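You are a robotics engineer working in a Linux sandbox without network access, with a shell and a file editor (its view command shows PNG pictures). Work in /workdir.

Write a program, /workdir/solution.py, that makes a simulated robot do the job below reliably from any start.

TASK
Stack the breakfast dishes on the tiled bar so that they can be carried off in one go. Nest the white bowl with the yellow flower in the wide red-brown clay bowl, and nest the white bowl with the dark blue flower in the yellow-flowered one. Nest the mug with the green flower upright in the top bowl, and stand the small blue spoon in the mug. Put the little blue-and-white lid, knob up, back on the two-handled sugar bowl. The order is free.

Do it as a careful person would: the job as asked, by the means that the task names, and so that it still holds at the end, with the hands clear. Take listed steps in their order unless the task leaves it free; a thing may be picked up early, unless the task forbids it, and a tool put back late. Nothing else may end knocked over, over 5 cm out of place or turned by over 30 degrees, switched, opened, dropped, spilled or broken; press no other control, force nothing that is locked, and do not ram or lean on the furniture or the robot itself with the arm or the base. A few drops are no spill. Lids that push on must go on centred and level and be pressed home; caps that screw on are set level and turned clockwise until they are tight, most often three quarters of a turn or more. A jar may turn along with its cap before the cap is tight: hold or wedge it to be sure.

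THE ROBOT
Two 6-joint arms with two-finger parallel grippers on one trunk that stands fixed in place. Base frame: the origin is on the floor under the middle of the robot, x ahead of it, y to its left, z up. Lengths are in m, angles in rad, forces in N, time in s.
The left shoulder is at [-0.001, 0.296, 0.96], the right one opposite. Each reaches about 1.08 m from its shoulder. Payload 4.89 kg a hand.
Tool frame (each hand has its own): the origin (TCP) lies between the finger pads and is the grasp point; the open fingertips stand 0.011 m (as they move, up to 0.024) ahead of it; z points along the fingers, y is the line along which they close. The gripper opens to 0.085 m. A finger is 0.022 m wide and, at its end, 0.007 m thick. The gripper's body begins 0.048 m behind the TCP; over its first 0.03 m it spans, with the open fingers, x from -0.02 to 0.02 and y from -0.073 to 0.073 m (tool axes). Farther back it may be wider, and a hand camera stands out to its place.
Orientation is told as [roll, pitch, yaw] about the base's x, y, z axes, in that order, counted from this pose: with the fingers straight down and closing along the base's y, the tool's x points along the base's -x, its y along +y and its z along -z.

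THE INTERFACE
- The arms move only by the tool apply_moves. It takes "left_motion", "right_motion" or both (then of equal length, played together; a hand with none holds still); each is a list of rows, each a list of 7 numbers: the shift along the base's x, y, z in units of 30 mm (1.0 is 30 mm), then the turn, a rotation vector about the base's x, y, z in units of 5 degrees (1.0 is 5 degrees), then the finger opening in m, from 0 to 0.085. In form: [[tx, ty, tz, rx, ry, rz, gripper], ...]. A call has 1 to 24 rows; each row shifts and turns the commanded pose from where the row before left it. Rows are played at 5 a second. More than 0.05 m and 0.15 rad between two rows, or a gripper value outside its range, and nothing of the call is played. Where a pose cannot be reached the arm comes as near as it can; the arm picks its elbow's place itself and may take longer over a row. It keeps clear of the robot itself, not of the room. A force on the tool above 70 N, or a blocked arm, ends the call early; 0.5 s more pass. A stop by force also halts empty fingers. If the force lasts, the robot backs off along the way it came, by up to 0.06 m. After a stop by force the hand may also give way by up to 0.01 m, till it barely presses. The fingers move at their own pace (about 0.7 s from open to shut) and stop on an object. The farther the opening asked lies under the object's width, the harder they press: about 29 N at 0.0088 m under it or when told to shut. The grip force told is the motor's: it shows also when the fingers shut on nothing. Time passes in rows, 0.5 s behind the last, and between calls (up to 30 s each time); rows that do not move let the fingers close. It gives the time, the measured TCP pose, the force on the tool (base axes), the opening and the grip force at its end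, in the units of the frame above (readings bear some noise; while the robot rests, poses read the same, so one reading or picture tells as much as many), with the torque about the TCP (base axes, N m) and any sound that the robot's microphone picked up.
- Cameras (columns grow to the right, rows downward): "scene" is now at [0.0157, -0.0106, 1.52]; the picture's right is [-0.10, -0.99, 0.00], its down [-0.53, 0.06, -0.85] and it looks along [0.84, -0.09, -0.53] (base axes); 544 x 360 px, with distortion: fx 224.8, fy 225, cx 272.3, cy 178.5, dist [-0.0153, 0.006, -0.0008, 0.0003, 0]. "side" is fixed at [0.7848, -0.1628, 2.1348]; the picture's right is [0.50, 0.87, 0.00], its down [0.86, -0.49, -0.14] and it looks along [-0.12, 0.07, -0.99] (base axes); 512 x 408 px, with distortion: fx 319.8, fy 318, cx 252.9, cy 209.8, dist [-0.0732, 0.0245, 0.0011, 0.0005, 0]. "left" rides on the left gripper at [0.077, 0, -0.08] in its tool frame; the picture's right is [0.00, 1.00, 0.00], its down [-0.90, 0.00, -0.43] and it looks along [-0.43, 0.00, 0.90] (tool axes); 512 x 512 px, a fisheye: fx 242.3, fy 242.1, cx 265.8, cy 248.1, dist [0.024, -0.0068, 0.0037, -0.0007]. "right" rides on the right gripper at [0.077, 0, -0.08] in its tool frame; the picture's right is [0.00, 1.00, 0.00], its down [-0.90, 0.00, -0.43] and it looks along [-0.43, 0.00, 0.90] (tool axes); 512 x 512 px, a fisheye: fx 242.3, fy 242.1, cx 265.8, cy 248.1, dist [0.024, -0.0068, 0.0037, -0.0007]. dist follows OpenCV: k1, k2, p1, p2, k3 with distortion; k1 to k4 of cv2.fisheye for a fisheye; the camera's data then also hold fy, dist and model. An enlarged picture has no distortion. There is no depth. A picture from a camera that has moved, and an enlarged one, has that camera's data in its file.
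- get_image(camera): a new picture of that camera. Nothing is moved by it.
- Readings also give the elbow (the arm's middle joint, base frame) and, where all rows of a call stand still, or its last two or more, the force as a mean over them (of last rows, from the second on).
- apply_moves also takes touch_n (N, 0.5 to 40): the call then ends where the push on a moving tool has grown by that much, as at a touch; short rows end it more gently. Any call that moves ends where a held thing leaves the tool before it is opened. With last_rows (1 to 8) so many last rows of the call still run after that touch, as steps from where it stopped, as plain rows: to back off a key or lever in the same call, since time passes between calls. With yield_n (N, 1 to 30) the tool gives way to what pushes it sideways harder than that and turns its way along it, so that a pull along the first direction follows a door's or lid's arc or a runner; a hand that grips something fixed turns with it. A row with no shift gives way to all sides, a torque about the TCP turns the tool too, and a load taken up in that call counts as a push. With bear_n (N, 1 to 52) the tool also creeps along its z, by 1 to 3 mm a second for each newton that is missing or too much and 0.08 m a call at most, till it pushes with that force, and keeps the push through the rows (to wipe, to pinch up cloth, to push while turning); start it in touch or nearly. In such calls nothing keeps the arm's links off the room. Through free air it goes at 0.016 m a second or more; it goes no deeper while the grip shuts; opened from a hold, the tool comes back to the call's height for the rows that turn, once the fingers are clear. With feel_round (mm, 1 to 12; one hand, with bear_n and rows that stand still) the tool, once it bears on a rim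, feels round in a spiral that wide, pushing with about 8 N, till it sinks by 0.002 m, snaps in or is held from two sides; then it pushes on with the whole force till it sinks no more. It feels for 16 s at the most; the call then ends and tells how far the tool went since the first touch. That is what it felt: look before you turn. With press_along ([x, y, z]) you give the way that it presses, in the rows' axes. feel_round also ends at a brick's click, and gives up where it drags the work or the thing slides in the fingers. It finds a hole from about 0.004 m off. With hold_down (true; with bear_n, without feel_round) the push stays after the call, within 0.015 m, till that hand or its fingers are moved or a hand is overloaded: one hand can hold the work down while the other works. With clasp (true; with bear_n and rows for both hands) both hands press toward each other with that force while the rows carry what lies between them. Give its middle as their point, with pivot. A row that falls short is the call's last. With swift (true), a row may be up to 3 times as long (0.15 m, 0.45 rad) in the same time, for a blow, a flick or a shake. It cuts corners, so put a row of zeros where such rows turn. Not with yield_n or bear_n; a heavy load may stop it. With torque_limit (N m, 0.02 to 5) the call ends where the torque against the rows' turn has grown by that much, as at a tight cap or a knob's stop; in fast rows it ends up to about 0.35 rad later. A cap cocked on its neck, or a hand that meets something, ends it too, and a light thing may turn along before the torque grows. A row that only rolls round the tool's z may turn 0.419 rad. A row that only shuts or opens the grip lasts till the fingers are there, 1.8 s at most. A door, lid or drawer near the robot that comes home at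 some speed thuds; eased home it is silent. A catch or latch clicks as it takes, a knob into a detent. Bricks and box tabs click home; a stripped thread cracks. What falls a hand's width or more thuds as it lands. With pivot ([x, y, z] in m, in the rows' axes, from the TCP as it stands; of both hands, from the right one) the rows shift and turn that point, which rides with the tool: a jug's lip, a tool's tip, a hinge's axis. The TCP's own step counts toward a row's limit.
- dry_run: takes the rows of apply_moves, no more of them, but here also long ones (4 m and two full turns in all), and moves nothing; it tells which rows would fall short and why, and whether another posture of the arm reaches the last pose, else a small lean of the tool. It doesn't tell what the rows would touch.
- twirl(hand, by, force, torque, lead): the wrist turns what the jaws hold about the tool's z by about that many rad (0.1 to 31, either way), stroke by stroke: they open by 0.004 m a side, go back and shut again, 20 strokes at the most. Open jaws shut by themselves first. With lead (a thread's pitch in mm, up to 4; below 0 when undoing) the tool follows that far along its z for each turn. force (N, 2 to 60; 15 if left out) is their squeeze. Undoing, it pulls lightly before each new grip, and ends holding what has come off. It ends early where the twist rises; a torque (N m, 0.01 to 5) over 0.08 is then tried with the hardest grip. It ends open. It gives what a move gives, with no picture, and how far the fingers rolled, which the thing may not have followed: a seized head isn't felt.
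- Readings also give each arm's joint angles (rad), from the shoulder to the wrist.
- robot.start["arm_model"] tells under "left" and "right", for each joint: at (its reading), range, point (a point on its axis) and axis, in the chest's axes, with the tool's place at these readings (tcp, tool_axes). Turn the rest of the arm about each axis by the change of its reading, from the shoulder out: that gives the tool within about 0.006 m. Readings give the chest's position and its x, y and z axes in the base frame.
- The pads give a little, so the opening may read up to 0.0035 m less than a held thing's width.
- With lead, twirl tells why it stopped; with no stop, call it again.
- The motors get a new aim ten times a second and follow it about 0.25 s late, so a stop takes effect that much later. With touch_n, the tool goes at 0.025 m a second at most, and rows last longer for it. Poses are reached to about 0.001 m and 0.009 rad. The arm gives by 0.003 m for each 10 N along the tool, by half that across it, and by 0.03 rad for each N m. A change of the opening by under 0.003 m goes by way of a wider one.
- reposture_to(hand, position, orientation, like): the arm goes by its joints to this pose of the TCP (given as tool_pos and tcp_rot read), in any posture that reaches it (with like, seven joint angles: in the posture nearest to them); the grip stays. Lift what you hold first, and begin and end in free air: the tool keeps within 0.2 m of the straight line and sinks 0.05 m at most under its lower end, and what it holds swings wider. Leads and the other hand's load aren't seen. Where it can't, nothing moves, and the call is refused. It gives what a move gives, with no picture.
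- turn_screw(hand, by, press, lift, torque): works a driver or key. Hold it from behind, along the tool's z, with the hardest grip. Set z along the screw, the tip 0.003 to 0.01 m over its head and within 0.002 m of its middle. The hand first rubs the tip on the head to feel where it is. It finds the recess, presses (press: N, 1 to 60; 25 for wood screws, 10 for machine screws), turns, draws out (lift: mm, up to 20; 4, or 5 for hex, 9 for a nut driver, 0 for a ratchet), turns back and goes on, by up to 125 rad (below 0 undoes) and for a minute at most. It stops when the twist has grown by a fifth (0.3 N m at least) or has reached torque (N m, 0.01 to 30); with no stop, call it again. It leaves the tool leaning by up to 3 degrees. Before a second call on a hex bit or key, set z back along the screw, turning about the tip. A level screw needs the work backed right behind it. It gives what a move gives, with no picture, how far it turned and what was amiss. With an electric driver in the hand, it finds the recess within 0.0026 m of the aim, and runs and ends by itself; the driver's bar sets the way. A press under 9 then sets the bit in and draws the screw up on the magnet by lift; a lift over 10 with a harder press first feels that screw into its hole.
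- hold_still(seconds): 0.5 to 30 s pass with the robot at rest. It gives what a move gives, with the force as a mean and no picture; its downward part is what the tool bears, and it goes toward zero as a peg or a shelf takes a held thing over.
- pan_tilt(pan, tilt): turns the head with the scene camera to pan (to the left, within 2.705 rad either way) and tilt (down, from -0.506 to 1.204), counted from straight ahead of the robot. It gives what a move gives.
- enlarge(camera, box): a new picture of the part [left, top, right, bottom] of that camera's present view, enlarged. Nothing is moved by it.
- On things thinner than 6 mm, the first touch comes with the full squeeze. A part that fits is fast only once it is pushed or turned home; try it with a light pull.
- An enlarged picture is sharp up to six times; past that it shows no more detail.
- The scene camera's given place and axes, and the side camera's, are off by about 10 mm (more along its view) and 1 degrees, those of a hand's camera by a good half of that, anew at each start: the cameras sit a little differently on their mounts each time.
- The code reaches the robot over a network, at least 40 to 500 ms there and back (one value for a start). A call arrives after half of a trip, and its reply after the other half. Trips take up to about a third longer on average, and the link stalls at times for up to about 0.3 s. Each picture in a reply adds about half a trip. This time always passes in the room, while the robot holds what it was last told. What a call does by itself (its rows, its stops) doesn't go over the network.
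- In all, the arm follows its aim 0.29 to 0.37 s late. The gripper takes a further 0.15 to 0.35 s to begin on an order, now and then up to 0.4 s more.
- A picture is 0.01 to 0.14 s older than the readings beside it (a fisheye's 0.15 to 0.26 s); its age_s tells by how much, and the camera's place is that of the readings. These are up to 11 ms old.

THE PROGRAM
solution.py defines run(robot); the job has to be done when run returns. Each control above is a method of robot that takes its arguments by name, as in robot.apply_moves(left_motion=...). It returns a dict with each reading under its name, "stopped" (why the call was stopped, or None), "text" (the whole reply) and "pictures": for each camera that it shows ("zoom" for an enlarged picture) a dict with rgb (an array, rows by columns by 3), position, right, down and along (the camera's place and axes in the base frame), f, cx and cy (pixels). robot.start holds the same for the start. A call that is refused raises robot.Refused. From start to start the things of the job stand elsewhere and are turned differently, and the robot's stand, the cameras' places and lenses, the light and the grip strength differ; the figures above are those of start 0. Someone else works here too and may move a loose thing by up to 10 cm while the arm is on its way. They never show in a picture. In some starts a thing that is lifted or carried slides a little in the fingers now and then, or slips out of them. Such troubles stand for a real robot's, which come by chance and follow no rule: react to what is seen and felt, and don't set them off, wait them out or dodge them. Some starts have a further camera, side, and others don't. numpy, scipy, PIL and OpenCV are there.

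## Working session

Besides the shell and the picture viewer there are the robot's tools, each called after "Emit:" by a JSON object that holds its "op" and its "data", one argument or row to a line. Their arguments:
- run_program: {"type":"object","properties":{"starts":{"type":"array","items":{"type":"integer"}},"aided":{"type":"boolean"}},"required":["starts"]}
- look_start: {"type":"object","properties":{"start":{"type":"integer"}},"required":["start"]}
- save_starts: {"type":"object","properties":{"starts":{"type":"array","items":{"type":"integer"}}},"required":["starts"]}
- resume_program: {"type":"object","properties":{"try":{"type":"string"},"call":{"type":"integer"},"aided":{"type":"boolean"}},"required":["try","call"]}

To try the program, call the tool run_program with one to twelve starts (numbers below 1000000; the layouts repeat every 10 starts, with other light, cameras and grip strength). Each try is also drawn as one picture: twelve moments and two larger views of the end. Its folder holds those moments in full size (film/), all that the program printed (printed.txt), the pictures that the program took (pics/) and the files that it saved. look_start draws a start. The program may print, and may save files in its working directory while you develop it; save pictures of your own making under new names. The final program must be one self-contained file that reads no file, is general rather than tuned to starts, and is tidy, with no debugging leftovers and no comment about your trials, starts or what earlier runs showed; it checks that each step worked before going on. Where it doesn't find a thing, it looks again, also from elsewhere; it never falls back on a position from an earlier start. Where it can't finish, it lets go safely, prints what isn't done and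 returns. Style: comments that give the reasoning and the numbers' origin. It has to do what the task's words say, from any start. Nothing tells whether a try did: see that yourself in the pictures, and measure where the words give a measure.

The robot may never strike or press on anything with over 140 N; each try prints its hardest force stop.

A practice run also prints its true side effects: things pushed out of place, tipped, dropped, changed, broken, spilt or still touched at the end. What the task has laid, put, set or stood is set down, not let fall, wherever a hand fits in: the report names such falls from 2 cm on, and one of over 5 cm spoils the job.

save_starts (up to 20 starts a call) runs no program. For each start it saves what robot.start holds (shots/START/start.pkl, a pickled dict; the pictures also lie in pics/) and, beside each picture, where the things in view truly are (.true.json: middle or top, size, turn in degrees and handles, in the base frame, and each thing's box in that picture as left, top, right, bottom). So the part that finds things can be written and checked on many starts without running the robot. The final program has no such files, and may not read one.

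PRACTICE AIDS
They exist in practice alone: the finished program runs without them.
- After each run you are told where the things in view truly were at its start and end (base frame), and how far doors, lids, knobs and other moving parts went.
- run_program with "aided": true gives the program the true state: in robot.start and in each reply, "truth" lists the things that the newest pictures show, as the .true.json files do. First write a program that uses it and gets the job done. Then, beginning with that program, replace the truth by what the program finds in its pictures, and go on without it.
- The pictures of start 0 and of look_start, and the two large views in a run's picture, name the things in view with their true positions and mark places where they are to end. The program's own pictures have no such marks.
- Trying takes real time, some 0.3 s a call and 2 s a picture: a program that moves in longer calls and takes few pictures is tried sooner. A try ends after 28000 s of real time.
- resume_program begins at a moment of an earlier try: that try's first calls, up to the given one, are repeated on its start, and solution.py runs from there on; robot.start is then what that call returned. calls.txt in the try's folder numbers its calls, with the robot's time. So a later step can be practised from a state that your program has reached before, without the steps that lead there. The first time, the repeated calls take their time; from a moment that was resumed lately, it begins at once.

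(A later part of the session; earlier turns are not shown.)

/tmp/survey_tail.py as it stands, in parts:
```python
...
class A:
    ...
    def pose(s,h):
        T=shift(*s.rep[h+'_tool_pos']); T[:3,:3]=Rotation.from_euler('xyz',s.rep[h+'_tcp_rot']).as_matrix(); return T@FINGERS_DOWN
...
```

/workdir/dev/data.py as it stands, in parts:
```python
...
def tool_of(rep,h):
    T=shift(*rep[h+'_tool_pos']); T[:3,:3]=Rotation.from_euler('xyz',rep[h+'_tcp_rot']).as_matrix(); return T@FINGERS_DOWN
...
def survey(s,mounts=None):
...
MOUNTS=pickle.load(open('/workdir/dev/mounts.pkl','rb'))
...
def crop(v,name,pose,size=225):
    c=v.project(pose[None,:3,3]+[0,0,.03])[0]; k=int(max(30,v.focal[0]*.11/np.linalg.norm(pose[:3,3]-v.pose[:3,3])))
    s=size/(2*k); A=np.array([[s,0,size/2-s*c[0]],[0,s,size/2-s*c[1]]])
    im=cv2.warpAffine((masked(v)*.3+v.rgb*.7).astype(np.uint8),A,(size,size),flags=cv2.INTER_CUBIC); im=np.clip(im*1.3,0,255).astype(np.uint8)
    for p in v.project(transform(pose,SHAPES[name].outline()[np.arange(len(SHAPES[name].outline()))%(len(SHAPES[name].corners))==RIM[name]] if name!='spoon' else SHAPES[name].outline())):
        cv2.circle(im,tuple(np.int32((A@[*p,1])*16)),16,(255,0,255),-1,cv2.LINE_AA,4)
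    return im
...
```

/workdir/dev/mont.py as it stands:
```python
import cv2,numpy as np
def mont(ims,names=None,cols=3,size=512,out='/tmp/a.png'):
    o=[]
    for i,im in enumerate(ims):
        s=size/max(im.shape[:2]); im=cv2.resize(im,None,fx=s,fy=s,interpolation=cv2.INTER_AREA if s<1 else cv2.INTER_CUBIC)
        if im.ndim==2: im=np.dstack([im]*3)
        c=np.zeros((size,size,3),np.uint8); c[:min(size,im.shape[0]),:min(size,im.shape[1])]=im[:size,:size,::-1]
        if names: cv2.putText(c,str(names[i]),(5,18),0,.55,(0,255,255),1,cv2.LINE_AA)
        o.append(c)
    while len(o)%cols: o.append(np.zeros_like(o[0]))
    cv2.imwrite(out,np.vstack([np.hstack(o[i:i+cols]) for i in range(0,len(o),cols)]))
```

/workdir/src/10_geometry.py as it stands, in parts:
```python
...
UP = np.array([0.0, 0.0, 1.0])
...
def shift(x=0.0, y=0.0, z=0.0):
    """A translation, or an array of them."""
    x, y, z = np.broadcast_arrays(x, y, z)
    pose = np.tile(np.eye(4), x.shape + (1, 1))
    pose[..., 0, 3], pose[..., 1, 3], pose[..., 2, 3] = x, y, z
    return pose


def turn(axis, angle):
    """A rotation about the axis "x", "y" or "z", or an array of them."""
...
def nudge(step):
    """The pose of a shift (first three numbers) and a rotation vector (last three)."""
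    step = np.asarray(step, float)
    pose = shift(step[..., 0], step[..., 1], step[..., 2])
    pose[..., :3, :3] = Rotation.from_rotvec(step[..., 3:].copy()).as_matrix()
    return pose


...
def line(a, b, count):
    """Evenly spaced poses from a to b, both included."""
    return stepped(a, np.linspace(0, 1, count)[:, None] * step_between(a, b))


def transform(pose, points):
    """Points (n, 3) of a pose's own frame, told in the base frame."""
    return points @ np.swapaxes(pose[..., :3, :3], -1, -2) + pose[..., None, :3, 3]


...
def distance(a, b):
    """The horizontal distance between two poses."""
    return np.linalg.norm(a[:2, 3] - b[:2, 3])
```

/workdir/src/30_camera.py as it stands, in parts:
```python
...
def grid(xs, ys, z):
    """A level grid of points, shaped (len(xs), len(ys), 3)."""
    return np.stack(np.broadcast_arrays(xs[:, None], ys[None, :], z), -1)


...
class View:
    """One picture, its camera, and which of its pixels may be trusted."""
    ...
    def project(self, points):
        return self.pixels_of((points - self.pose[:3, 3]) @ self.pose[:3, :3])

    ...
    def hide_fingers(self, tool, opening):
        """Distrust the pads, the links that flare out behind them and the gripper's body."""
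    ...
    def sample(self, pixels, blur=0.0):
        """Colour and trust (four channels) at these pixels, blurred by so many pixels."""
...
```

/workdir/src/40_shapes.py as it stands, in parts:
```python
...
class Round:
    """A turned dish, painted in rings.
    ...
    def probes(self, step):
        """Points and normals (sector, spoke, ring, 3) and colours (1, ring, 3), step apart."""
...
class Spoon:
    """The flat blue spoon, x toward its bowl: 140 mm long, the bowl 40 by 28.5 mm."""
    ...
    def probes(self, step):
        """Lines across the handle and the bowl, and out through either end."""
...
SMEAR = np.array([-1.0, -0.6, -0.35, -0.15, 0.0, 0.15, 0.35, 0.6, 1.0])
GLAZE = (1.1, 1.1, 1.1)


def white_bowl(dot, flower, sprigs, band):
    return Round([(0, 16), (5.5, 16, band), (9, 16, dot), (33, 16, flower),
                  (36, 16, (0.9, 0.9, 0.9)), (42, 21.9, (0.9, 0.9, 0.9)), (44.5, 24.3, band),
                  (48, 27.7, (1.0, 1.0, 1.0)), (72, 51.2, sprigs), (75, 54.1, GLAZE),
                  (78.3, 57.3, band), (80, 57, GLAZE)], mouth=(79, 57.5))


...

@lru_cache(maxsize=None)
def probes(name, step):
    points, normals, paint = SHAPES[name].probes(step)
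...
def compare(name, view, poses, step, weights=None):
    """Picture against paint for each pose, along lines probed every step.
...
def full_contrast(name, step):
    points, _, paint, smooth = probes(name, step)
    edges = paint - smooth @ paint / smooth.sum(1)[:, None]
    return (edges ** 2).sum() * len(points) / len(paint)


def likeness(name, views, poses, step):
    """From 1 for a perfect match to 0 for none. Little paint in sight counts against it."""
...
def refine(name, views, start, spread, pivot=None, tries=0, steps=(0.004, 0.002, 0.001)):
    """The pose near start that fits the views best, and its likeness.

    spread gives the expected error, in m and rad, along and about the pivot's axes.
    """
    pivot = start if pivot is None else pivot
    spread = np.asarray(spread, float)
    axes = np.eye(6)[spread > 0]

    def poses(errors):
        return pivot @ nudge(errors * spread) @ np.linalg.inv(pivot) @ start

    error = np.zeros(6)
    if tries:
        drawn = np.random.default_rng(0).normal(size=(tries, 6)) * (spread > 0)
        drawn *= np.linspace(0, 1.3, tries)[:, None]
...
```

```bash
cd /workdir/dev && cat >> data.py <<'E'
def old():
    m=pickle.load(open('/workdir/dev/m0.pkl','rb')); V={}
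    for run in('003','004','005'):
        h='right'
        for n,r,rep in pickle.load(open(f'/workdir/runs/{run}_start0/log.pkl','rb')):
            c=list(r['pictures'])[0]
            if run=='003':
                if n=='cl0': h='left'
                if n=='scene': continue
            elif c not in m: continue
            else: h=c
            v=View(r['pictures'][c],nudge(m[h])); v.cam=h; v.tool=tool_of(rep,h); v.truth=r.get('truth'); v.zoom=c=='zoom'
            v.hide_fingers(v.tool,rep[h+'_grip_width']); V[run+n]=v
    return V
T0={k:shift(x,y,BAR)@turn('z',np.radians(a)) for k,(x,y,a) in dict(yellow=(.583,-.306,0),clay=(.598,-.053,0),blue=(.972,-.276,0),mug=(.487,.209,-172),spoon=(.664,.338,-129),lid=(.94,-.026,0),sugar=(.922,.153,0)).items()}
E
cat > learn.py <<'E'
from data import *
import re
name=sys.argv[1]; sh=SHAPES[name]
D=[]
O=old()
for n,v in O.items():
    if n[:3]=='003' or n in dict(blue=['004Bopenh'],lid=['004Lopenh'],mug=['004Mopenh','005overh','005doneh']).get(name,[]):
        d=np.linalg.norm(T0[name][:3,3]-v.pose[:3,3])
        if compare(name,v,T0[name][None],.002)[1][0]>.2 and d<.4: D.append((v,T0[name],2 if d<.3 else 1,n))
print([d[3] for d in D])
for s in range(20,30):
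    V,T=survey(s,MOUNTS[s]); c=[]
    for n,v in V.items():
        d=np.linalg.norm(T[name][:3,3]-v.pose[:3,3])
        if v.cam!='scene' and compare(name,v,T[name][None],.002)[1][0]>.2 and d<.5: c.append((d,n))
    for d,n in sorted(c)[:2]: D.append((V[n],T[name],1,n))
inv=np.linalg.inv(OPPONENTS)
def score():
    probes.cache_clear(); full_contrast.cache_clear()
    return sum(w*likeness(name,[v],T[None],.001)[0] for v,T,w,_ in D)/sum(d[2] for d in D)-2e-4*(((sh.corners-C0)*1e3)**2).sum()
C0=sh.corners.copy(); best=score(); print(len(D),best)
sh.corners[:,1]-=dict(mug=.002,sugar=.003,lid=.002).get(name,0); C0=sh.corners.copy(); best=score(); print(best)
for st in(1,1,.5,.5,.25):
    for A,unit in((sh.corners,.001),(sh.paint,.1)):
        for i in np.ndindex(A.shape):
            if A is sh.corners and i==(0,0) and A[i]==0: continue
            for sg in(1,-1):
                o=A[i]; A[i]=o+sg*st*unit*(.5 if A is sh.paint and i[1] else 1); s=score()
                if s>best: best=s; break
                A[i]=o
    print(st,best,flush=True)
print(name,[(round(r*1e3,1),round(z*1e3,1),tuple(round(float(x),2) for x in inv@c)) for (r,z),c in zip(sh.corners.tolist(),np.vstack([[0,0,0],sh.paint]))])
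E
(for n in lid mug clay; do python learn.py $n; done > /tmp/l1.txt 2>&1 &) ; for n in sugar yellow blue; do python learn.py $n; done > /tmp/l2.txt 2>&1; sleep 20; cat /tmp/l1.txt /tmp/l2.txt | grep -v '^[10]'
```

```text
['003rB', '003rL', '003Lside', '003lU', '003lU2', '003lC', '004Lopenh']
27 0.4269205331802368
lid [(0.0, 66.5, (0.0, 0.0, 0.0)), (12.0, 66.0, (0.95, 0.95, 0.99)), (17.0, 60.5, (0.97, 0.98, 1.03)), (10.2, 53.8, (0.6, 0.62, 0.65)), (8.0, 49.5, (0.79, 0.82, 0.87)), (19.5, 48.1, (1.2, 1.23, 1.24)), (21.2, 44.3, (0.48, 0.5, 0.67)), (29.5, 40.7, (0.88, 0.89, 0.99)), (33.8, 38.8, (0.64, 0.64, 0.73)), (36.3, 34.9, (1.28, 1.29, 1.33)), (45.5, 17.0, (0.6, 0.61, 0.72)), (47.8, 12.6, (1.0, 1.01, 1.09)), (47.0, 9.5, (0.46, 0.47, 0.6)), (45.0, 6.2, (0.85, 0.86, 0.92))]
['003cl2', '003cl3', '003Mside', '005doneh']
23 0.35380885004997253
mug [(36.8, 58.0, (0.0, 0.0, 0.0)), (34.5, 79.2, (0.93, 0.93, 0.89)), (36.0, 91.0, (0.95, 0.95, 0.91)), (38.0, 91.0, (1.17, 1.17, 1.14)), (39.6, 87.5, (1.13, 1.05, 1.0)), (40.0, 82.0, (0.81, 0.49, 0.33)), (40.9, 80.2, (0.86, 0.78, 0.66)), (39.2, 73.2, (0.68, 0.73, 0.61)), (40.0, 66.0, (0.91, 0.9, 0.83)), (36.9, 17.2, (0.75, 0.74, 0.64)), (36.5, 10.2, (0.84, 0.76, 0.68)), (38.2, 7.2, (0.69, 0.51, 0.43)), (35.0, -1.2, (0.71, 0.57, 0.52))]
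['003cr0', '003cr1', '003cr2', '003cr3', '003cr4', '003cr5', '003cr6', '003Ctop', '003cl0', '003cl1', '003cl2', '003cl3', '003cl4', '003cl5']
34 0.6100533604621887
['003lU', '003Uside', '003lU2', '003Utop']
sugar [(45.0, 67.0, (0.0, 0.0, 0.0)), (46.0, 90.0, (1.22, 1.24, 1.17)), (48.5, 89.0, (1.43, 1.44, 1.38)), (49.6, 88.0, (1.05, 1.05, 1.06)), (52.8, 78.2, (0.5, 0.51, 0.71)), (54.1, 74.0, (0.22, 0.21, 0.39)), (56.0, 71.5, (0.91, 0.9, 0.96)), (57.0, 67.0, (0.6, 0.58, 0.61)), (61.8, 54.8, (1.09, 1.07, 1.07)), (56.2, 28.8, (0.58, 0.57, 0.61)), (54.5, 23.5, (0.8, 0.79, 0.81)), (49.0, 10.0, (0.5, 0.49, 0.55))]
['003cr0', '003cr1', '003cr2', '003cr3', '003cr4', '003cr5', '003cr6', '003Ytop']
28 0.5879905819892883
yellow [(0.0, 17.0, (0.0, 0.0, 0.0)), (5.5, 16.0, (0.11, 0.18, 0.4)), (10.5, 16.2, (0.98, 0.96, 0.88)), (32.0, 16.0, (0.88, 0.76, 0.52)), (36.0, 16.0, (0.93, 0.93, 0.92)), (43.0, 22.9, (0.93, 0.98, 1.03)), (44.5, 23.3, (0.42, 0.49, 0.69)), (49.2, 27.7, (1.03, 1.08, 1.12)), (70.5, 51.7, (1.02, 1.06, 1.06)), (75.0, 55.1, (1.15, 1.21, 1.23)), (78.3, 57.5, (0.27, 0.4, 0.63)), (80.0, 58.5, (0.86, 0.92, 0.99))]
['004Bopenh']
blue [(0.0, 15.2, (0.0, 0.0, 0.0)), (5.0, 15.2, (0.1, 0.09, 0.28)), (11.5, 15.8, (0.84, 0.83, 0.88)), (32.5, 15.8, (0.54, 0.52, 0.61)), (36.8, 17.0, (0.91, 0.91, 0.96)), (42.0, 19.9, (0.91, 0.91, 0.96)), (43.8, 24.6, (0.55, 0.55, 0.64)), (47.2, 29.4, (0.91, 0.91, 0.96)), (70.8, 49.5, (0.94, 0.95, 1.0)), (75.0, 53.9, (1.05, 1.08, 1.1)), (78.0, 57.8, (0.3, 0.32, 0.44)), (79.8, 58.0, (0.78, 0.79, 0.83))]
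```

```bash
cd /workdir && tail -1 /tmp/l1.txt; python - <<'E'
import re
s=open('src/40_shapes.py').read()
a=s.index('def white_bowl'); b=s.index('@lru_cache(maxsize=None)\ndef probes')
s=s[:a]+'''def white_bowl(flower, ink):
    ring = np.mean([ink, ink, GLAZE], 0)
    return Round([(0, 16), (5.2, 16, ink), (11, 16, grey(0.9)), (32.3, 16, flower),
                  (36, 16, grey(0.92)), (42.3, 22, grey(0.95)), (44.3, 24, ring),
                  (48, 27.7, grey(1.0)), (71, 50.8, grey(0.97)), (75, 54.7, GLAZE),
                  (78.2, 57.7, ink), (80, 58, grey(0.9))], mouth=(79, 58))


SHAPES = {
    "clay": Round([(0, 13.5), (7, 13.5, (0.93, 0.39, 0.13)), (12, 13.5, (0.6, 0.4, 0.2)),
                   (39, 13.5, (0.33, 0.45, 0.23)), (46, 13.5, (0.66, 0.33, 0.16)),
                   (70, 31.6, (0.72, 0.38, 0.2)), (89, 45.9, (0.88, 0.48, 0.26)),
                   (94.5, 50, (1.05, 0.53, 0.28)), (103, 50, grey(0.85))], mouth=(94.5, 50)),
    "yellow": white_bowl(flower=(0.89, 0.75, 0.48), ink=(0.24, 0.37, 0.63)),
    "blue": white_bowl(flower=(0.5, 0.49, 0.58), ink=(0.25, 0.26, 0.42)),
    "mug": Round([(34.5, 60), (35, 79, (0.88, 0.88, 0.84)), (35.5, 91.5, (0.95, 0.95, 0.91)),
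                  (39, 91.5, (1.17, 1.17, 1.14)), (39.5, 87, (1.1, 1.05, 1.0)),
                  (39.5, 81.7, (0.83, 0.47, 0.3)), (39.5, 79.7, (0.88, 0.82, 0.72)),
                  (39.3, 73.2, (0.66, 0.73, 0.62)), (39, 66, (0.91, 0.9, 0.84)),
                  (37.3, 17, (0.72, 0.73, 0.63)), (37, 10, (0.83, 0.78, 0.7)),
                  (37, 6, (0.67, 0.45, 0.35)), (36, 0, (0.7, 0.6, 0.55))], mouth=(35.5, 91.5)),
    "sugar": Round([(45, 67), (45.5, 89.5, (1.1, 1.1, 1.05)), (49, 89.5, (1.3, 1.3, 1.26)),
                    (49.6, 87.8, GLAZE), (51.5, 78, (0.48, 0.5, 0.7)),
                    (53.7, 73.5, (0.26, 0.26, 0.44)), (55, 71, grey(0.95)),
                    (56.7, 66.3, (0.63, 0.62, 0.66)), (61, 54.5, GLAZE),
                    (56.3, 29, (0.58, 0.57, 0.61)), (54.5, 23, grey(0.8)),
                    (49, 10, (0.5, 0.49, 0.55))], mouth=(45.5, 89.5)),
    "lid": Round([(0, 66.5), (12, 66, grey(0.95)), (17.5, 60, grey(0.97)), (10, 53.5, grey(0.62)),
                  (8.5, 49.5, grey(0.78)), (19.3, 47, grey(1.2)), (22, 44.8, (0.42, 0.45, 0.65)),
                  (29, 41, (0.88, 0.89, 0.98)), (33.6, 37.8, (0.68, 0.68, 0.76)),
                  (36.5, 34.6, grey(1.3)), (45.3, 17.5, (0.6, 0.61, 0.72)), (47.5, 12, grey(1.0)),
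                  (47.5, 9.2, (0.4, 0.41, 0.57)), (46.5, 6, grey(0.87))]),
    "spoon": Spoon(),
}


'''+s[b:]
s=s.replace('''GLAZE = (1.1, 1.1, 1.1)
''','''GLAZE = (1.1, 1.1, 1.1)


def grey(level):
    return (level,) * 3
''')
s+='''def search(name, views, xs=SEARCH_X, ys=SEARCH_Y, height=BAR):
    """Places where the thing may stand upright, as (pose, likeness), the likeliest first."""
    places = grid(np.arange(*xs, 0.006), np.arange(*ys, 0.006), height).reshape(-1, 3)
    if name == "spoon":  # only where some view shows blue are all turns worth trying
        blue = np.max([view.sample(view.project(places)[None], 1)[0, :, 2] for view in views], 0)
        places = places[np.argsort(-blue)[:300]]
    poses = (shift(*places.T)[:, None] @ turn("z", SHAPES[name].yaws)).reshape(-1, 4, 4)
    score = likeness(name, views, poses, 0.007)
    found = []
    for _ in range(4):
        best = poses[np.argmax(score)]
        found.append(refine(name, views, best, [0.01, 0.01, 0, 0, 0, 0.2] * SHAPES[name].free))
        score[np.linalg.norm(poses[:, :2, 3] - best[:2, 3], axis=1) < 0.02] = -1
    return sorted(found, key=lambda entry: -entry[1])


'''
open('src/40_shapes.py','w').write(s)
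E
cd dev && cat > t.py <<'E'
from data import *
np.set_printoptions(precision=2,suppress=True,linewidth=200)
for s in map(int,sys.argv[1:]):
    V,T=survey(s,MOUNTS[s]); out=[]
    t=time.time()
    for name in SHAPES:
        vs=[V[k] for k in ('l0','l3','r0','r1','l6')]
        F=search(name,vs); d=[distance(p,T[name]) for p,_ in F]
        other=[sc for (p,sc),e in zip(F,d) if e>.01]
        out.append(f"{name} {d[0]*1e3:.1f} {F[0][1]:.2f}/{max(other+[0]):.2f}")
    print(s,*out,round(time.time()-t),sep=' | ')
E
python t.py 20 21 22 23 24 > /tmp/o1 & python t.py 25 26 27 28 29; wait; cat /tmp/o1
```

```text
clay [(0.0, 14.0, (0.0, 0.0, 0.0)), (7.0, 13.5, (0.79, 0.41, 0.18)), (12.0, 13.5, (0.61, 0.4, 0.19)), (38.5, 13.5, (0.49, 0.45, 0.21)), (47.0, 13.5, (0.7, 0.4, 0.2)), (69.8, 31.6, (0.68, 0.4, 0.22)), (89.0, 46.1, (0.72, 0.43, 0.25)), (94.5, 50.0, (0.91, 0.47, 0.26)), (101.0, 51.0, (0.71, 0.74, 0.73))]Traceback (most recent call last):
  File "/workdir/dev/t.py", line 8, in <module>
    F=search(name,vs); d=[distance(p,T[name]) for p,_ in F]
  File "/workdir/src/40_shapes.py", line 232, in search
    blue = np.max([view.sample(view.project(places)[None], 1)[0, :, 2] for view in views], 0)
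                   ~~~~~~~~~~~^^^^^^^^^^^^^^^^^^^^^^^^^^^^^^^
  File "/workdir/src/30_camera.py", line 98, in sample
    found = cv2.remap(self.blurred[level], flat, None, cv2.INTER_LINEAR)
cv2.error: OpenCV(4.12.0) /io/opencv/modules/imgproc/src/imgwarp.cpp:1713: error: (-215:Assertion failed) dst.cols < SHRT_MAX && dst.rows < SHRT_MAX && src.cols < SHRT_MAX && src.rows < SHRT_MAX in function 'remap'

Traceback (most recent call last):
  File "/workdir/dev/t.py", line 8, in <module>
    F=search(name,vs); d=[distance(p,T[name]) for p,_ in F]
  File "/workdir/src/40_shapes.py", line 232, in search
    blue = np.max([view.sample(view.project(places)[None], 1)[0, :, 2] for view in views], 0)
                   ~~~~~~~~~~~^^^^^^^^^^^^^^^^^^^^^^^^^^^^^^^
  File "/workdir/src/30_camera.py", line 98, in sample
    found = cv2.remap(self.blurred[level], flat, None, cv2.INTER_LINEAR)
cv2.error: OpenCV(4.12.0) /io/opencv/modules/imgproc/src/imgwarp.cpp:1713: error: (-215:Assertion failed) dst.cols < SHRT_MAX && dst.rows < SHRT_MAX && src.cols < SHRT_MAX && src.rows < SHRT_MAX in function 'remap'
```

```bash
cd /workdir && python - <<'E'
s=open('src/40_shapes.py').read()
a=s.index('def search(')
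s=s[:a]+'''def search(name, views, xs=SEARCH_X, ys=SEARCH_Y, height=BAR):
    """Places where the thing may stand upright, as (pose, likeness), the likeliest first."""
    shape = SHAPES[name]
    places = grid(np.arange(*xs, 0.006), np.arange(*ys, 0.006), height)
    # Plain tiles need no close comparison: go by blue for the spoon, by pattern otherwise.
    promise = sights = 0.0
    for view in views:
        pixels = view.project(places + shape.height / 2 * UP)
        sharp, soft = view.sample(pixels), view.sample(pixels, 2)
        if name == "spoon":
            cue = sharp[..., 2] - sharp[..., 1]
        else:
            cue = np.minimum(np.linalg.norm((sharp - soft)[..., :3], axis=-1), 0.15)
            cue = cv2.GaussianBlur(cue, (0, 0), 0.4 * shape.radius / 0.006)
        promise, sights = promise + cue * sharp[..., 3], sights + sharp[..., 3]
    order = np.argsort(-promise / (sights + 0.5), axis=None)
    places = places.reshape(-1, 3)[order[:150 if name == "spoon" else 4000]]
    poses = (shift(*places.T)[:, None] @ turn("z", shape.yaws)).reshape(-1, 4, 4)
    score = likeness(name, views, poses, 0.006)
    found = []
    for _ in range(4):
        best = poses[np.argmax(score)]
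        found.append(refine(name, views, best, [0.01, 0.01, 0, 0, 0, 0.2] * shape.free))
        score[np.linalg.norm(poses[:, :2, 3] - best[:2, 3], axis=1) < 0.02] = -1
    return sorted(found, key=lambda entry: -entry[1])


'''
s=s.replace('''[(0, 13.5), (7, 13.5, (0.93, 0.39, 0.13)), (12, 13.5, (0.6, 0.4, 0.2)),
                   (39, 13.5, (0.33, 0.45, 0.23)), (46, 13.5, (0.66, 0.33, 0.16)),
                   (70, 31.6, (0.72, 0.38, 0.2)), (89, 45.9, (0.88, 0.48, 0.26)),
                   (94.5, 50, (1.05, 0.53, 0.28)), (103, 50, grey(0.85))], mouth=(94.5, 50)),''','''[(0, 13.5), (7, 13.5, (0.82, 0.41, 0.17)), (12, 13.5, (0.6, 0.4, 0.2)),
                   (38.5, 13.5, (0.44, 0.45, 0.22)), (46.5, 13.5, (0.7, 0.39, 0.2)),
                   (89, 46, (0.72, 0.42, 0.24)), (94.5, 50, (0.92, 0.47, 0.26)),
                   (102, 50, grey(0.76))], mouth=(94.5, 50)),''')
open('src/40_shapes.py','w').write(s)
E
cd dev; python t.py 20 21 22 23 24 > /tmp/o1 & python t.py 25 26 27 28 29; wait; cat /tmp/o1
```

```text
25 | clay 95.4 0.15/0.15 | yellow 0.6 0.78/0.25 | blue 1.4 0.70/0.26 | mug 0.6 0.67/0.22 | sugar 0.9 0.71/0.20 | lid 0.5 0.57/0.17 | spoon 0.7 0.86/0.41 | 43
26 | clay 0.4 0.82/0.18 | yellow 1.1 0.82/0.62 | blue 1.9 0.84/0.16 | mug 0.3 0.72/0.33 | sugar 1.7 0.71/0.23 | lid 0.9 0.61/0.22 | spoon 0.2 0.86/0.28 | 41
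27 | clay 367.0 0.10/0.10 | yellow 0.4 0.78/0.29 | blue 1.2 0.82/0.33 | mug 0.3 0.72/0.19 | sugar 0.5 0.78/0.21 | lid 0.6 0.60/0.22 | spoon 2.1 0.79/0.33 | 35
28 | clay 229.4 0.11/0.11 | yellow 0.7 0.75/0.25 | blue 0.7 0.77/0.16 | mug 1.1 0.65/0.31 | sugar 0.9 0.68/0.18 | lid 0.5 0.50/0.23 | spoon 1.0 0.84/0.29 | 41
29 | clay 0.1 0.82/0.16 | yellow 0.6 0.82/0.35 | blue 0.6 0.78/0.30 | mug 1.0 0.68/0.23 | sugar 0.1 0.76/0.26 | lid 0.5 0.53/0.16 | spoon 1.1 0.82/0.33 | 43
20 | clay 0.6 0.81/0.17 | yellow 0.2 0.67/0.26 | blue 1.3 0.73/0.26 | mug 0.5 0.59/0.28 | sugar 0.5 0.77/0.19 | lid 0.3 0.62/0.23 | spoon 1.0 0.82/0.00 | 42
21 | clay 0.7 0.81/0.19 | yellow 0.8 0.83/0.59 | blue 2.2 0.80/0.29 | mug 1.3 0.75/0.18 | sugar 1.7 0.69/0.23 | lid 1.0 0.57/0.26 | spoon 0.7 0.92/0.38 | 40
22 | clay 0.7 0.81/0.21 | yellow 0.8 0.76/0.19 | blue 1.3 0.76/0.21 | mug 0.4 0.57/0.32 | sugar 0.7 0.72/0.19 | lid 0.3 0.46/0.27 | spoon 0.6 0.75/0.42 | 36
23 | clay 45.8 0.20/0.20 | yellow 0.3 0.81/0.24 | blue 415.8 0.63/0.63 | mug 0.4 0.72/0.22 | sugar 0.2 0.74/0.25 | lid 0.5 0.63/0.21 | spoon 0.9 0.85/0.29 | 40
24 | clay 0.7 0.78/0.21 | yellow 1.6 0.66/0.57 | blue 0.3 0.78/0.24 | mug 1.8 0.66/0.26 | sugar 0.9 0.72/0.19 | lid 0.0 0.47/0.19 | spoon 1.7 0.83/0.37 | 44
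```

```bash
cd /workdir && python - <<'E'
s=open('src/40_shapes.py').read()
s=s.replace('''            cue = np.minimum(np.linalg.norm((sharp - soft)[..., :3], axis=-1), 0.15)
''','''            cue = np.linalg.norm((sharp - soft)[..., :3], axis=-1) + 0.25 * abs(soft[..., 2])
''').replace("cue = cv2.GaussianBlur(cue, (0, 0)","cue = cv2.GaussianBlur(np.minimum(cue, 0.15), (0, 0)")
a=s.index('    found = []\n    for _ in range(4):')
s=s[:a]+'''    found, twin = [], {"yellow": "blue", "blue": "yellow"}.get(name)
    worth_a_try = 0.5 * score.max()
    for _ in range(4):
        if score.max() <= worth_a_try:
            break
        best = poses[np.argmax(score)]
        score[np.linalg.norm(poses[:, :2, 3] - best[:2, 3], axis=1) < 0.02] = -1
        pose, like = refine(name, views, best, [0.01, 0.01, 0, 0, 0, 0.2] * shape.free)
        # The white bowls are alike but for their colours: the better match names the bowl.
        if twin is None or like > likeness(twin, views, pose[None], 0.002)[0]:
            found.append((pose, like))
    return sorted(found, key=lambda entry: -entry[1])


def handle_azimuth(views, mug):
    """The way the mug's handle points.

    Its upper arc (26 mm round a point 45 mm out and 54 mm up, 10 mm thick) catches
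    the light, and so is a ridge brighter than what lies to either side of it.
    """
    azimuths = np.radians(np.arange(0, 360, 4))
    arc = np.radians(np.arange(0, 91, 10))
    frames = mug @ turn("z", azimuths)
    middle = transform(frames, np.c_[0.045 + 0.026 * np.cos(arc), 0 * arc, 0.053 + 0.023 * np.sin(arc)])
    tangent = np.c_[-np.sin(arc), 0 * arc, np.cos(arc)] @ np.swapaxes(frames[:, :3, :3], 1, 2)
    ridge = 0.0
    for view in views:
        aside = np.cross(tangent, middle - view.pose[:3, 3])
        aside *= 0.008 / np.linalg.norm(aside, axis=-1, keepdims=True)
        on, one, other = (view.sample(view.project(middle + k * aside)) for k in (0, 1, -1))
        rise = on[..., 0] - np.maximum(one[..., 0], other[..., 0])
        ridge = ridge + (np.clip(rise, -0.05, 0.15) * on[..., 3]).mean(1)
    return azimuths[np.argmax(ridge)], ridge


'''
s=s.replace('''    pivot = start if pivot is None else pivot
''','''    pivot = start if pivot is None else pivot
    views = [view for view in views if compare(name, view, start[None], steps[0])[1] > 0.01] or views
''')
open('src/40_shapes.py','w').write(s)
E
cd dev; cat > t2.py <<'E'
from data import *
import matplotlib
E
python t2.py; cat > t2.py <<'E'
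from data import *
ims=[]
for s in range(20,30):
    V,T=survey(s,MOUNTS[s]); m=shift(*T['mug'][:3,3]); y=np.degrees(np.arctan2(T['mug'][1,0],T['mug'][0,0]))
    vs={k:v for k,v in V.items() if v.cam!='scene' and np.linalg.norm(m[:3,3]-v.pose[:3,3])<.55 and v.sample(v.project(m[None,:3,3]+.08*UP)[None])[0,0,3]>0}
    def rep(vv):
        a,r=handle_azimuth(vv,m); d=abs((np.arange(0,360,4)-y+180)%360-180)
        return f"{(np.degrees(a)-y+180)%360-180:.0f}({r[d<12].max():.2f}/{r[d>30].max():.2f})"
    print(s,rep(list(vs.values())),*[k+':'+rep([v]) for k,v in vs.items()])
    k=sorted(vs,key=lambda k:distance(vs[k].pose,m))[:2]
    ims+=[crop(vs[j],'mug',m) for j in k]
mont(ims,cols=7,size=225)
E
python t2.py;  python t.py 23 24 27 > /tmp/o1 & python t.py 25 28; wait; cat /tmp/o1
```

```text
20 0(0.78/-0.03) lS:0(0.14/0.02) l0:0(0.14/0.03) l1:0(0.15/0.02) l2:-4(0.12/0.02) l4:0(0.11/0.04) l6:0(0.15/0.03)
21 -2(0.45/0.07) l0:-30(0.06/0.07) l1:154(0.00/0.06) l2:-2(0.14/0.01) l3:2(0.13/0.01) l4:-150(0.00/0.03) l5:2(0.07/0.02) l6:-150(-0.01/0.04) r2:14(0.06/0.09) r3:22(0.10/0.10)
22 1(0.15/0.03) l0:1(0.15/0.03)
23 1(0.66/0.12) l2:1(0.12/0.01) l3:1(0.13/0.02) l6:1(0.15/0.02) r2:1(0.14/0.10) r3:-3(0.14/0.11)
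24 -3(0.32/0.10) lS:-3(0.07/0.02) l0:-7(0.05/0.02) l1:-3(0.09/0.02) l2:1(0.09/0.01) l4:89(0.03/0.09) l6:73(0.00/0.06)
25 1(0.81/0.03) lS:1(0.13/0.04) l0:1(0.14/0.02) l1:1(0.15/0.04) l2:1(0.15/0.01) l4:-3(0.13/0.11) l6:-3(0.13/0.04)
26 0(0.65/0.07) lS:0(0.14/0.04) l0:0(0.14/0.01) l1:0(0.15/0.02) l2:0(0.13/0.03) l4:-76(0.05/0.08) l6:0(0.12/0.07)
27 2(0.39/0.11) lS:2(0.13/0.01) l0:2(0.14/0.02) l1:-2(0.13/0.02) l2:-2(0.05/0.03) l4:46(0.04/0.10) l5:170(0.02/0.03) l6:30(0.05/0.08)
28 3(0.63/0.01) lS:3(0.15/0.03) l0:3(0.15/0.04) l1:3(0.14/0.01) l2:171(0.07/0.07) l4:-1(0.06/0.03) l5:-1(0.09/0.02) l6:7(0.06/0.03) r2:55(0.04/0.11) r3:75(0.03/0.08)
29 -2(1.21/0.11) lS:-2(0.14/0.02) l0:-2(0.11/0.03) l1:-2(0.15/0.02) l2:-2(0.13/0.01) l4:-2(0.14/0.01) l5:-2(0.14/0.01) l6:-2(0.14/0.01) r2:-2(0.14/0.11) r3:2(0.13/0.09)
25 | clay 0.2 0.80/0.00 | yellow 0.6 0.78/0.00 | blue 1.4 0.70/0.26 | mug 0.6 0.67/0.00 | sugar 0.9 0.71/0.00 | lid 0.5 0.57/0.17 | spoon 0.7 0.86/0.41 | 29
28 | clay 0.9 0.80/0.00 | yellow 0.7 0.75/0.00 | blue 0.7 0.77/0.16 | mug 1.1 0.65/0.22 | sugar 0.9 0.68/0.00 | lid 0.5 0.50/0.23 | spoon 1.1 0.84/0.29 | 35
23 | clay 0.1 0.80/0.00 | yellow 0.3 0.81/0.00 | blue 1.8 0.63/0.26 | mug 0.4 0.72/0.15 | sugar 0.2 0.74/0.25 | lid 0.5 0.63/0.21 | spoon 1.0 0.85/0.00 | 31
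24 | clay 0.7 0.78/0.00 | yellow 1.4 0.67/0.00 | blue 0.3 0.78/0.10 | mug 1.8 0.66/0.00 | sugar 0.9 0.72/0.00 | lid 0.0 0.47/0.19 | spoon 1.7 0.83/0.00 | 32
27 | clay 0.3 0.83/0.00 | yellow 0.4 0.78/0.00 | blue 1.2 0.82/0.33 | mug 0.3 0.72/0.27 | sugar 0.5 0.78/0.00 | lid 0.6 0.60/0.23 | spoon 2.1 0.79/0.33 | 31Traceback (most recent call last):
  File "/workdir/dev/t2.py", line 2, in <module>
    import matplotlib
ModuleNotFoundError: No module named 'matplotlib'
```

View /tmp/a.png

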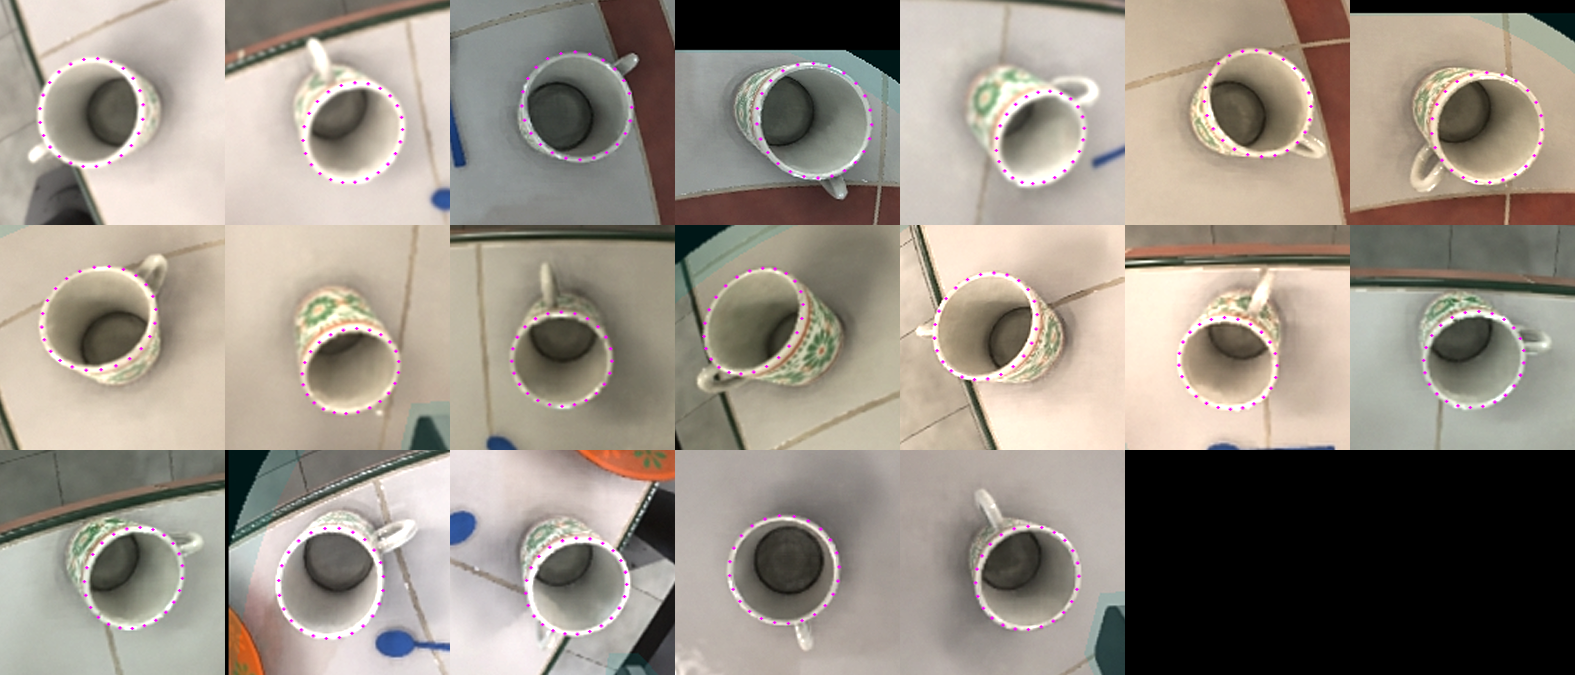

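```bash
cd /workdir/dev; cat > t2.py <<'E'
from data import *
ims=[]
def colourful(v):
    L,a,b=np.moveaxis(cv2.GaussianBlur(v.colour,(0,0),.8),-1,0)
    return (np.hypot(a,b)>.04+.17*L).astype(np.uint8)
for s in (22,29):
    V,T=survey(s,MOUNTS[s]); L=pickle.load(open(f'/workdir/runs/006_start{s}/log.pkl','rb')); V['side']=View(L[0][1]['pictures']['side'])
    for k in ('s0','l1','side'):
        v=V[k]; m=colourful(v); ims.append(np.hstack([v.rgb]).copy()); ims[-1][cv2.morphologyEx(m,cv2.MORPH_GRADIENT,np.ones((2,2)))>0]=(0,255,255)
mont(ims,cols=3,size=560)
E
python t2.py
```

```text
(no output)
```

View /tmp/a.png

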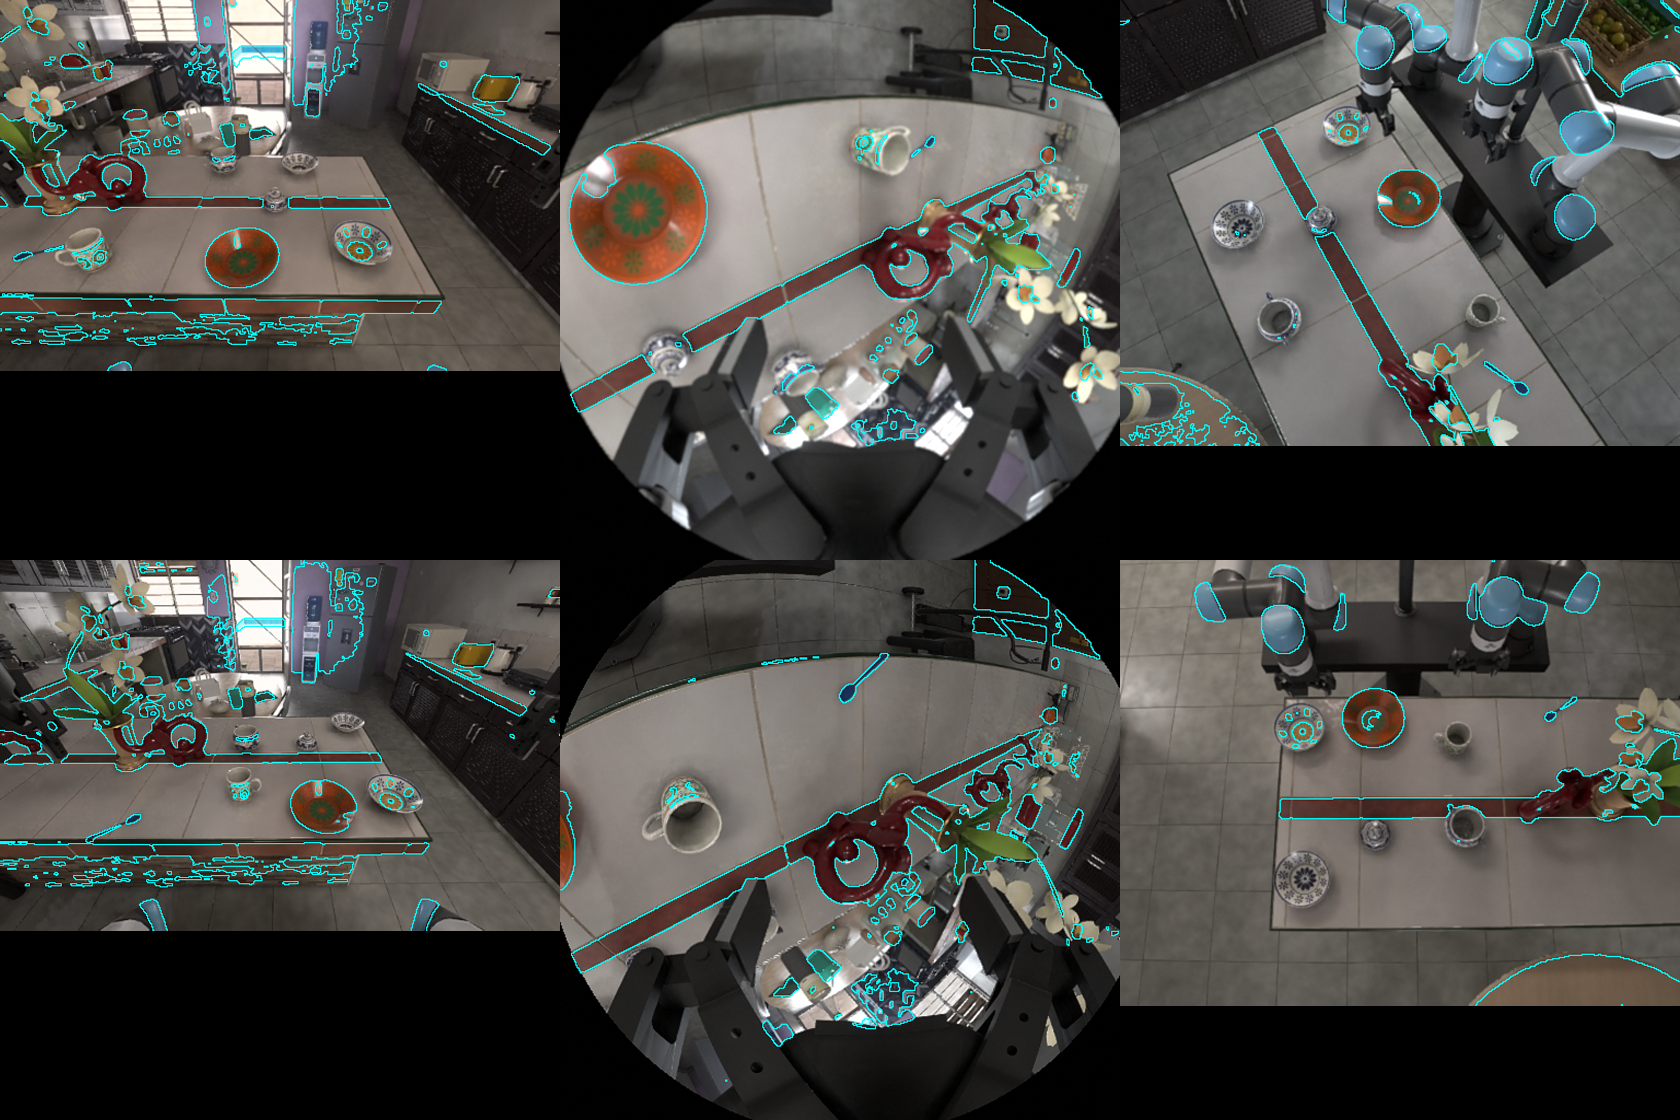

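```bash
cd /workdir/dev; cat > t2.py <<'E'
from data import *
ims=[]
def colourful(v):
    L,a,b=np.moveaxis(cv2.GaussianBlur(v.colour,(0,0),.8),-1,0)
    return (np.hypot(a,b)>.04+.17*L).astype(np.uint8)
xs,ys,zs=np.arange(.3,1.15,.01),np.arange(.0,1.1,.01),np.arange(.98,1.7,.01)
P=np.stack(np.meshgrid(xs,ys,zs,indexing='ij'),-1)
for s in (22,24,29,20):
    V,T=survey(s,MOUNTS[s]); L=pickle.load(open(f'/workdir/runs/006_start{s}/log.pkl','rb')); V['side']=View(L[0][1]['pictures']['side'])
    yes=no=0
    for k,v in V.items():
        if k=='s1': continue
        m=cv2.dilate(colourful(v),np.ones((9,9)));px=v.project(P.reshape(len(xs),-1,3))
        c=cv2.remap(v.clear,px,None,0).reshape(P.shape[:3]); m=cv2.remap(m,px,None,0).reshape(c.shape)
        yes=yes+c*m; no=no+c*(1-m)
    occ=(yes>=3)&(no==0)
    top=(occ*(zs-.94)).max(2); im=cv2.applyColorMap(np.uint8(top/.76*255),cv2.COLORMAP_JET)[...,::-1].copy(); im[top==0]=30
    im=cv2.resize(im[::-1,::-1],None,fx=4,fy=4,interpolation=0)
    px=lambda x,y:(int((1.1-y)*400),int((1.15-x)*400))
    for g in np.arange(.1,1.2,.1): cv2.line(im,px(g,0),px(g,1.1),(90,90,90)); cv2.line(im,px(.3,g),px(1.15,g),(90,90,90)); cv2.putText(im,f'{g:.1f}',px(g,.06),0,.35,(255,255,255)); cv2.putText(im,f'{g:.1f}',px(.31,g),0,.35,(255,255,255))
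    for k in('spoon','mug','sugar'): cv2.circle(im,px(*T[k][:2,3]),12,(255,255,255))
    ims.append(im)
    sidev=(occ*(1.15-xs)[:,None,None]).max(0).T[::-1,::-1]; im=cv2.applyColorMap(np.uint8(sidev/.85*255),cv2.COLORMAP_JET)[...,::-1].copy(); im[sidev==0]=30
    ims.append(cv2.resize(im,None,fx=4,fy=4,interpolation=0))
mont(ims,cols=4,size=440)
E
python t2.py
```

```text
(no output)
```

View /tmp/a.png

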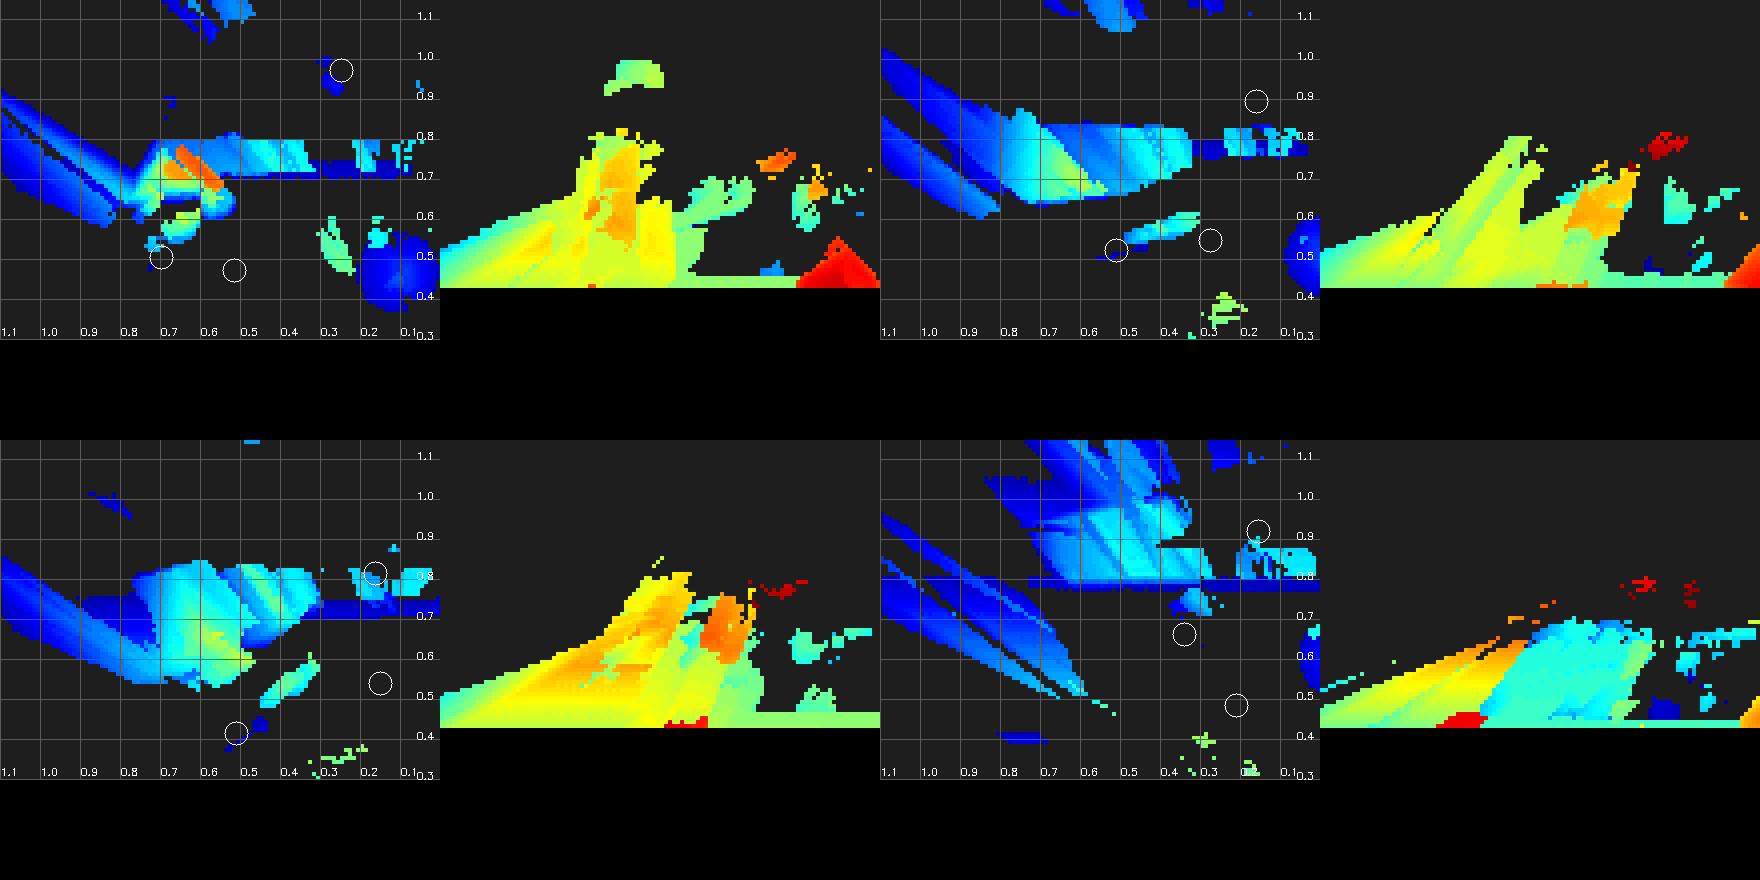

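```bash
cd /workdir/dev; cat > t2.py <<'E'
from data import *
np.set_printoptions(precision=3,suppress=True)
s=29
V,T=survey(s,MOUNTS[s]); L=pickle.load(open(f'/workdir/runs/006_start{s}/log.pkl','rb')); V['side']=View(L[0][1]['pictures']['side'])
A=dict(s0=[(138,600),(122,645),(125,682),(128,765),(68,670),(122,722)],l1=[(1022,892),(1068,915),(1100,935),(897,785),(1033,850),(950,825)],side=[(1630,722),(1645,783)])
off=dict(s0=((0,560),560/544),l1=((560,560),560/512),side=((1120,560),560/512))
A={k:[(np.array(p)-off[k][0])/off[k][1] for p in v] for k,v in A.items()}
for a,b in(('s0','l1'),('s0','side')):
  for i,p in enumerate(A[a]):
    for j,q in enumerate(A[b]):
        r=least_squares(lambda X:np.r_[V[a].project(X[None])[0]-p,V[b].project(X[None])[0]-q],[.7,.6,1.3],diff_step=1e-3)
        if np.linalg.norm(r.fun)<8: print(a,i,b,j,r.x,np.linalg.norm(r.fun))
ims=[]
for s in(20,22,24,29):
    V,T=survey(s,MOUNTS[s]); ims+=[V['s0'].rgb[:272,:272],V['l1'].rgb[130:450,192:512],V['l0'].rgb[192:,192:],V['l6'].rgb[170:490,:320]]
mont(ims,cols=4,size=360)
E
python t2.py
```

```text
s0 1 l1 2 [0.514 0.343 1.419] 5.191708859315364
s0 2 l1 0 [0.558 0.384 1.339] 2.9917386097083476
s0 3 l1 3 [0.673 0.59  0.97 ] 0.9000344405441111
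s0 4 l1 4 [0.691 0.653 1.315] 4.140636463990594
s0 5 l1 5 [0.627 0.5   1.179] 0.7667058305279956
s0 0 side 0 [0.696 0.376 1.504] 3.9123635946247832
s0 1 side 0 [0.654 0.435 1.405] 5.404083373910355
s0 1 side 1 [0.767 0.486 1.374] 7.754733501475385
s0 2 side 1 [0.749 0.535 1.271] 3.9798405797217944
```

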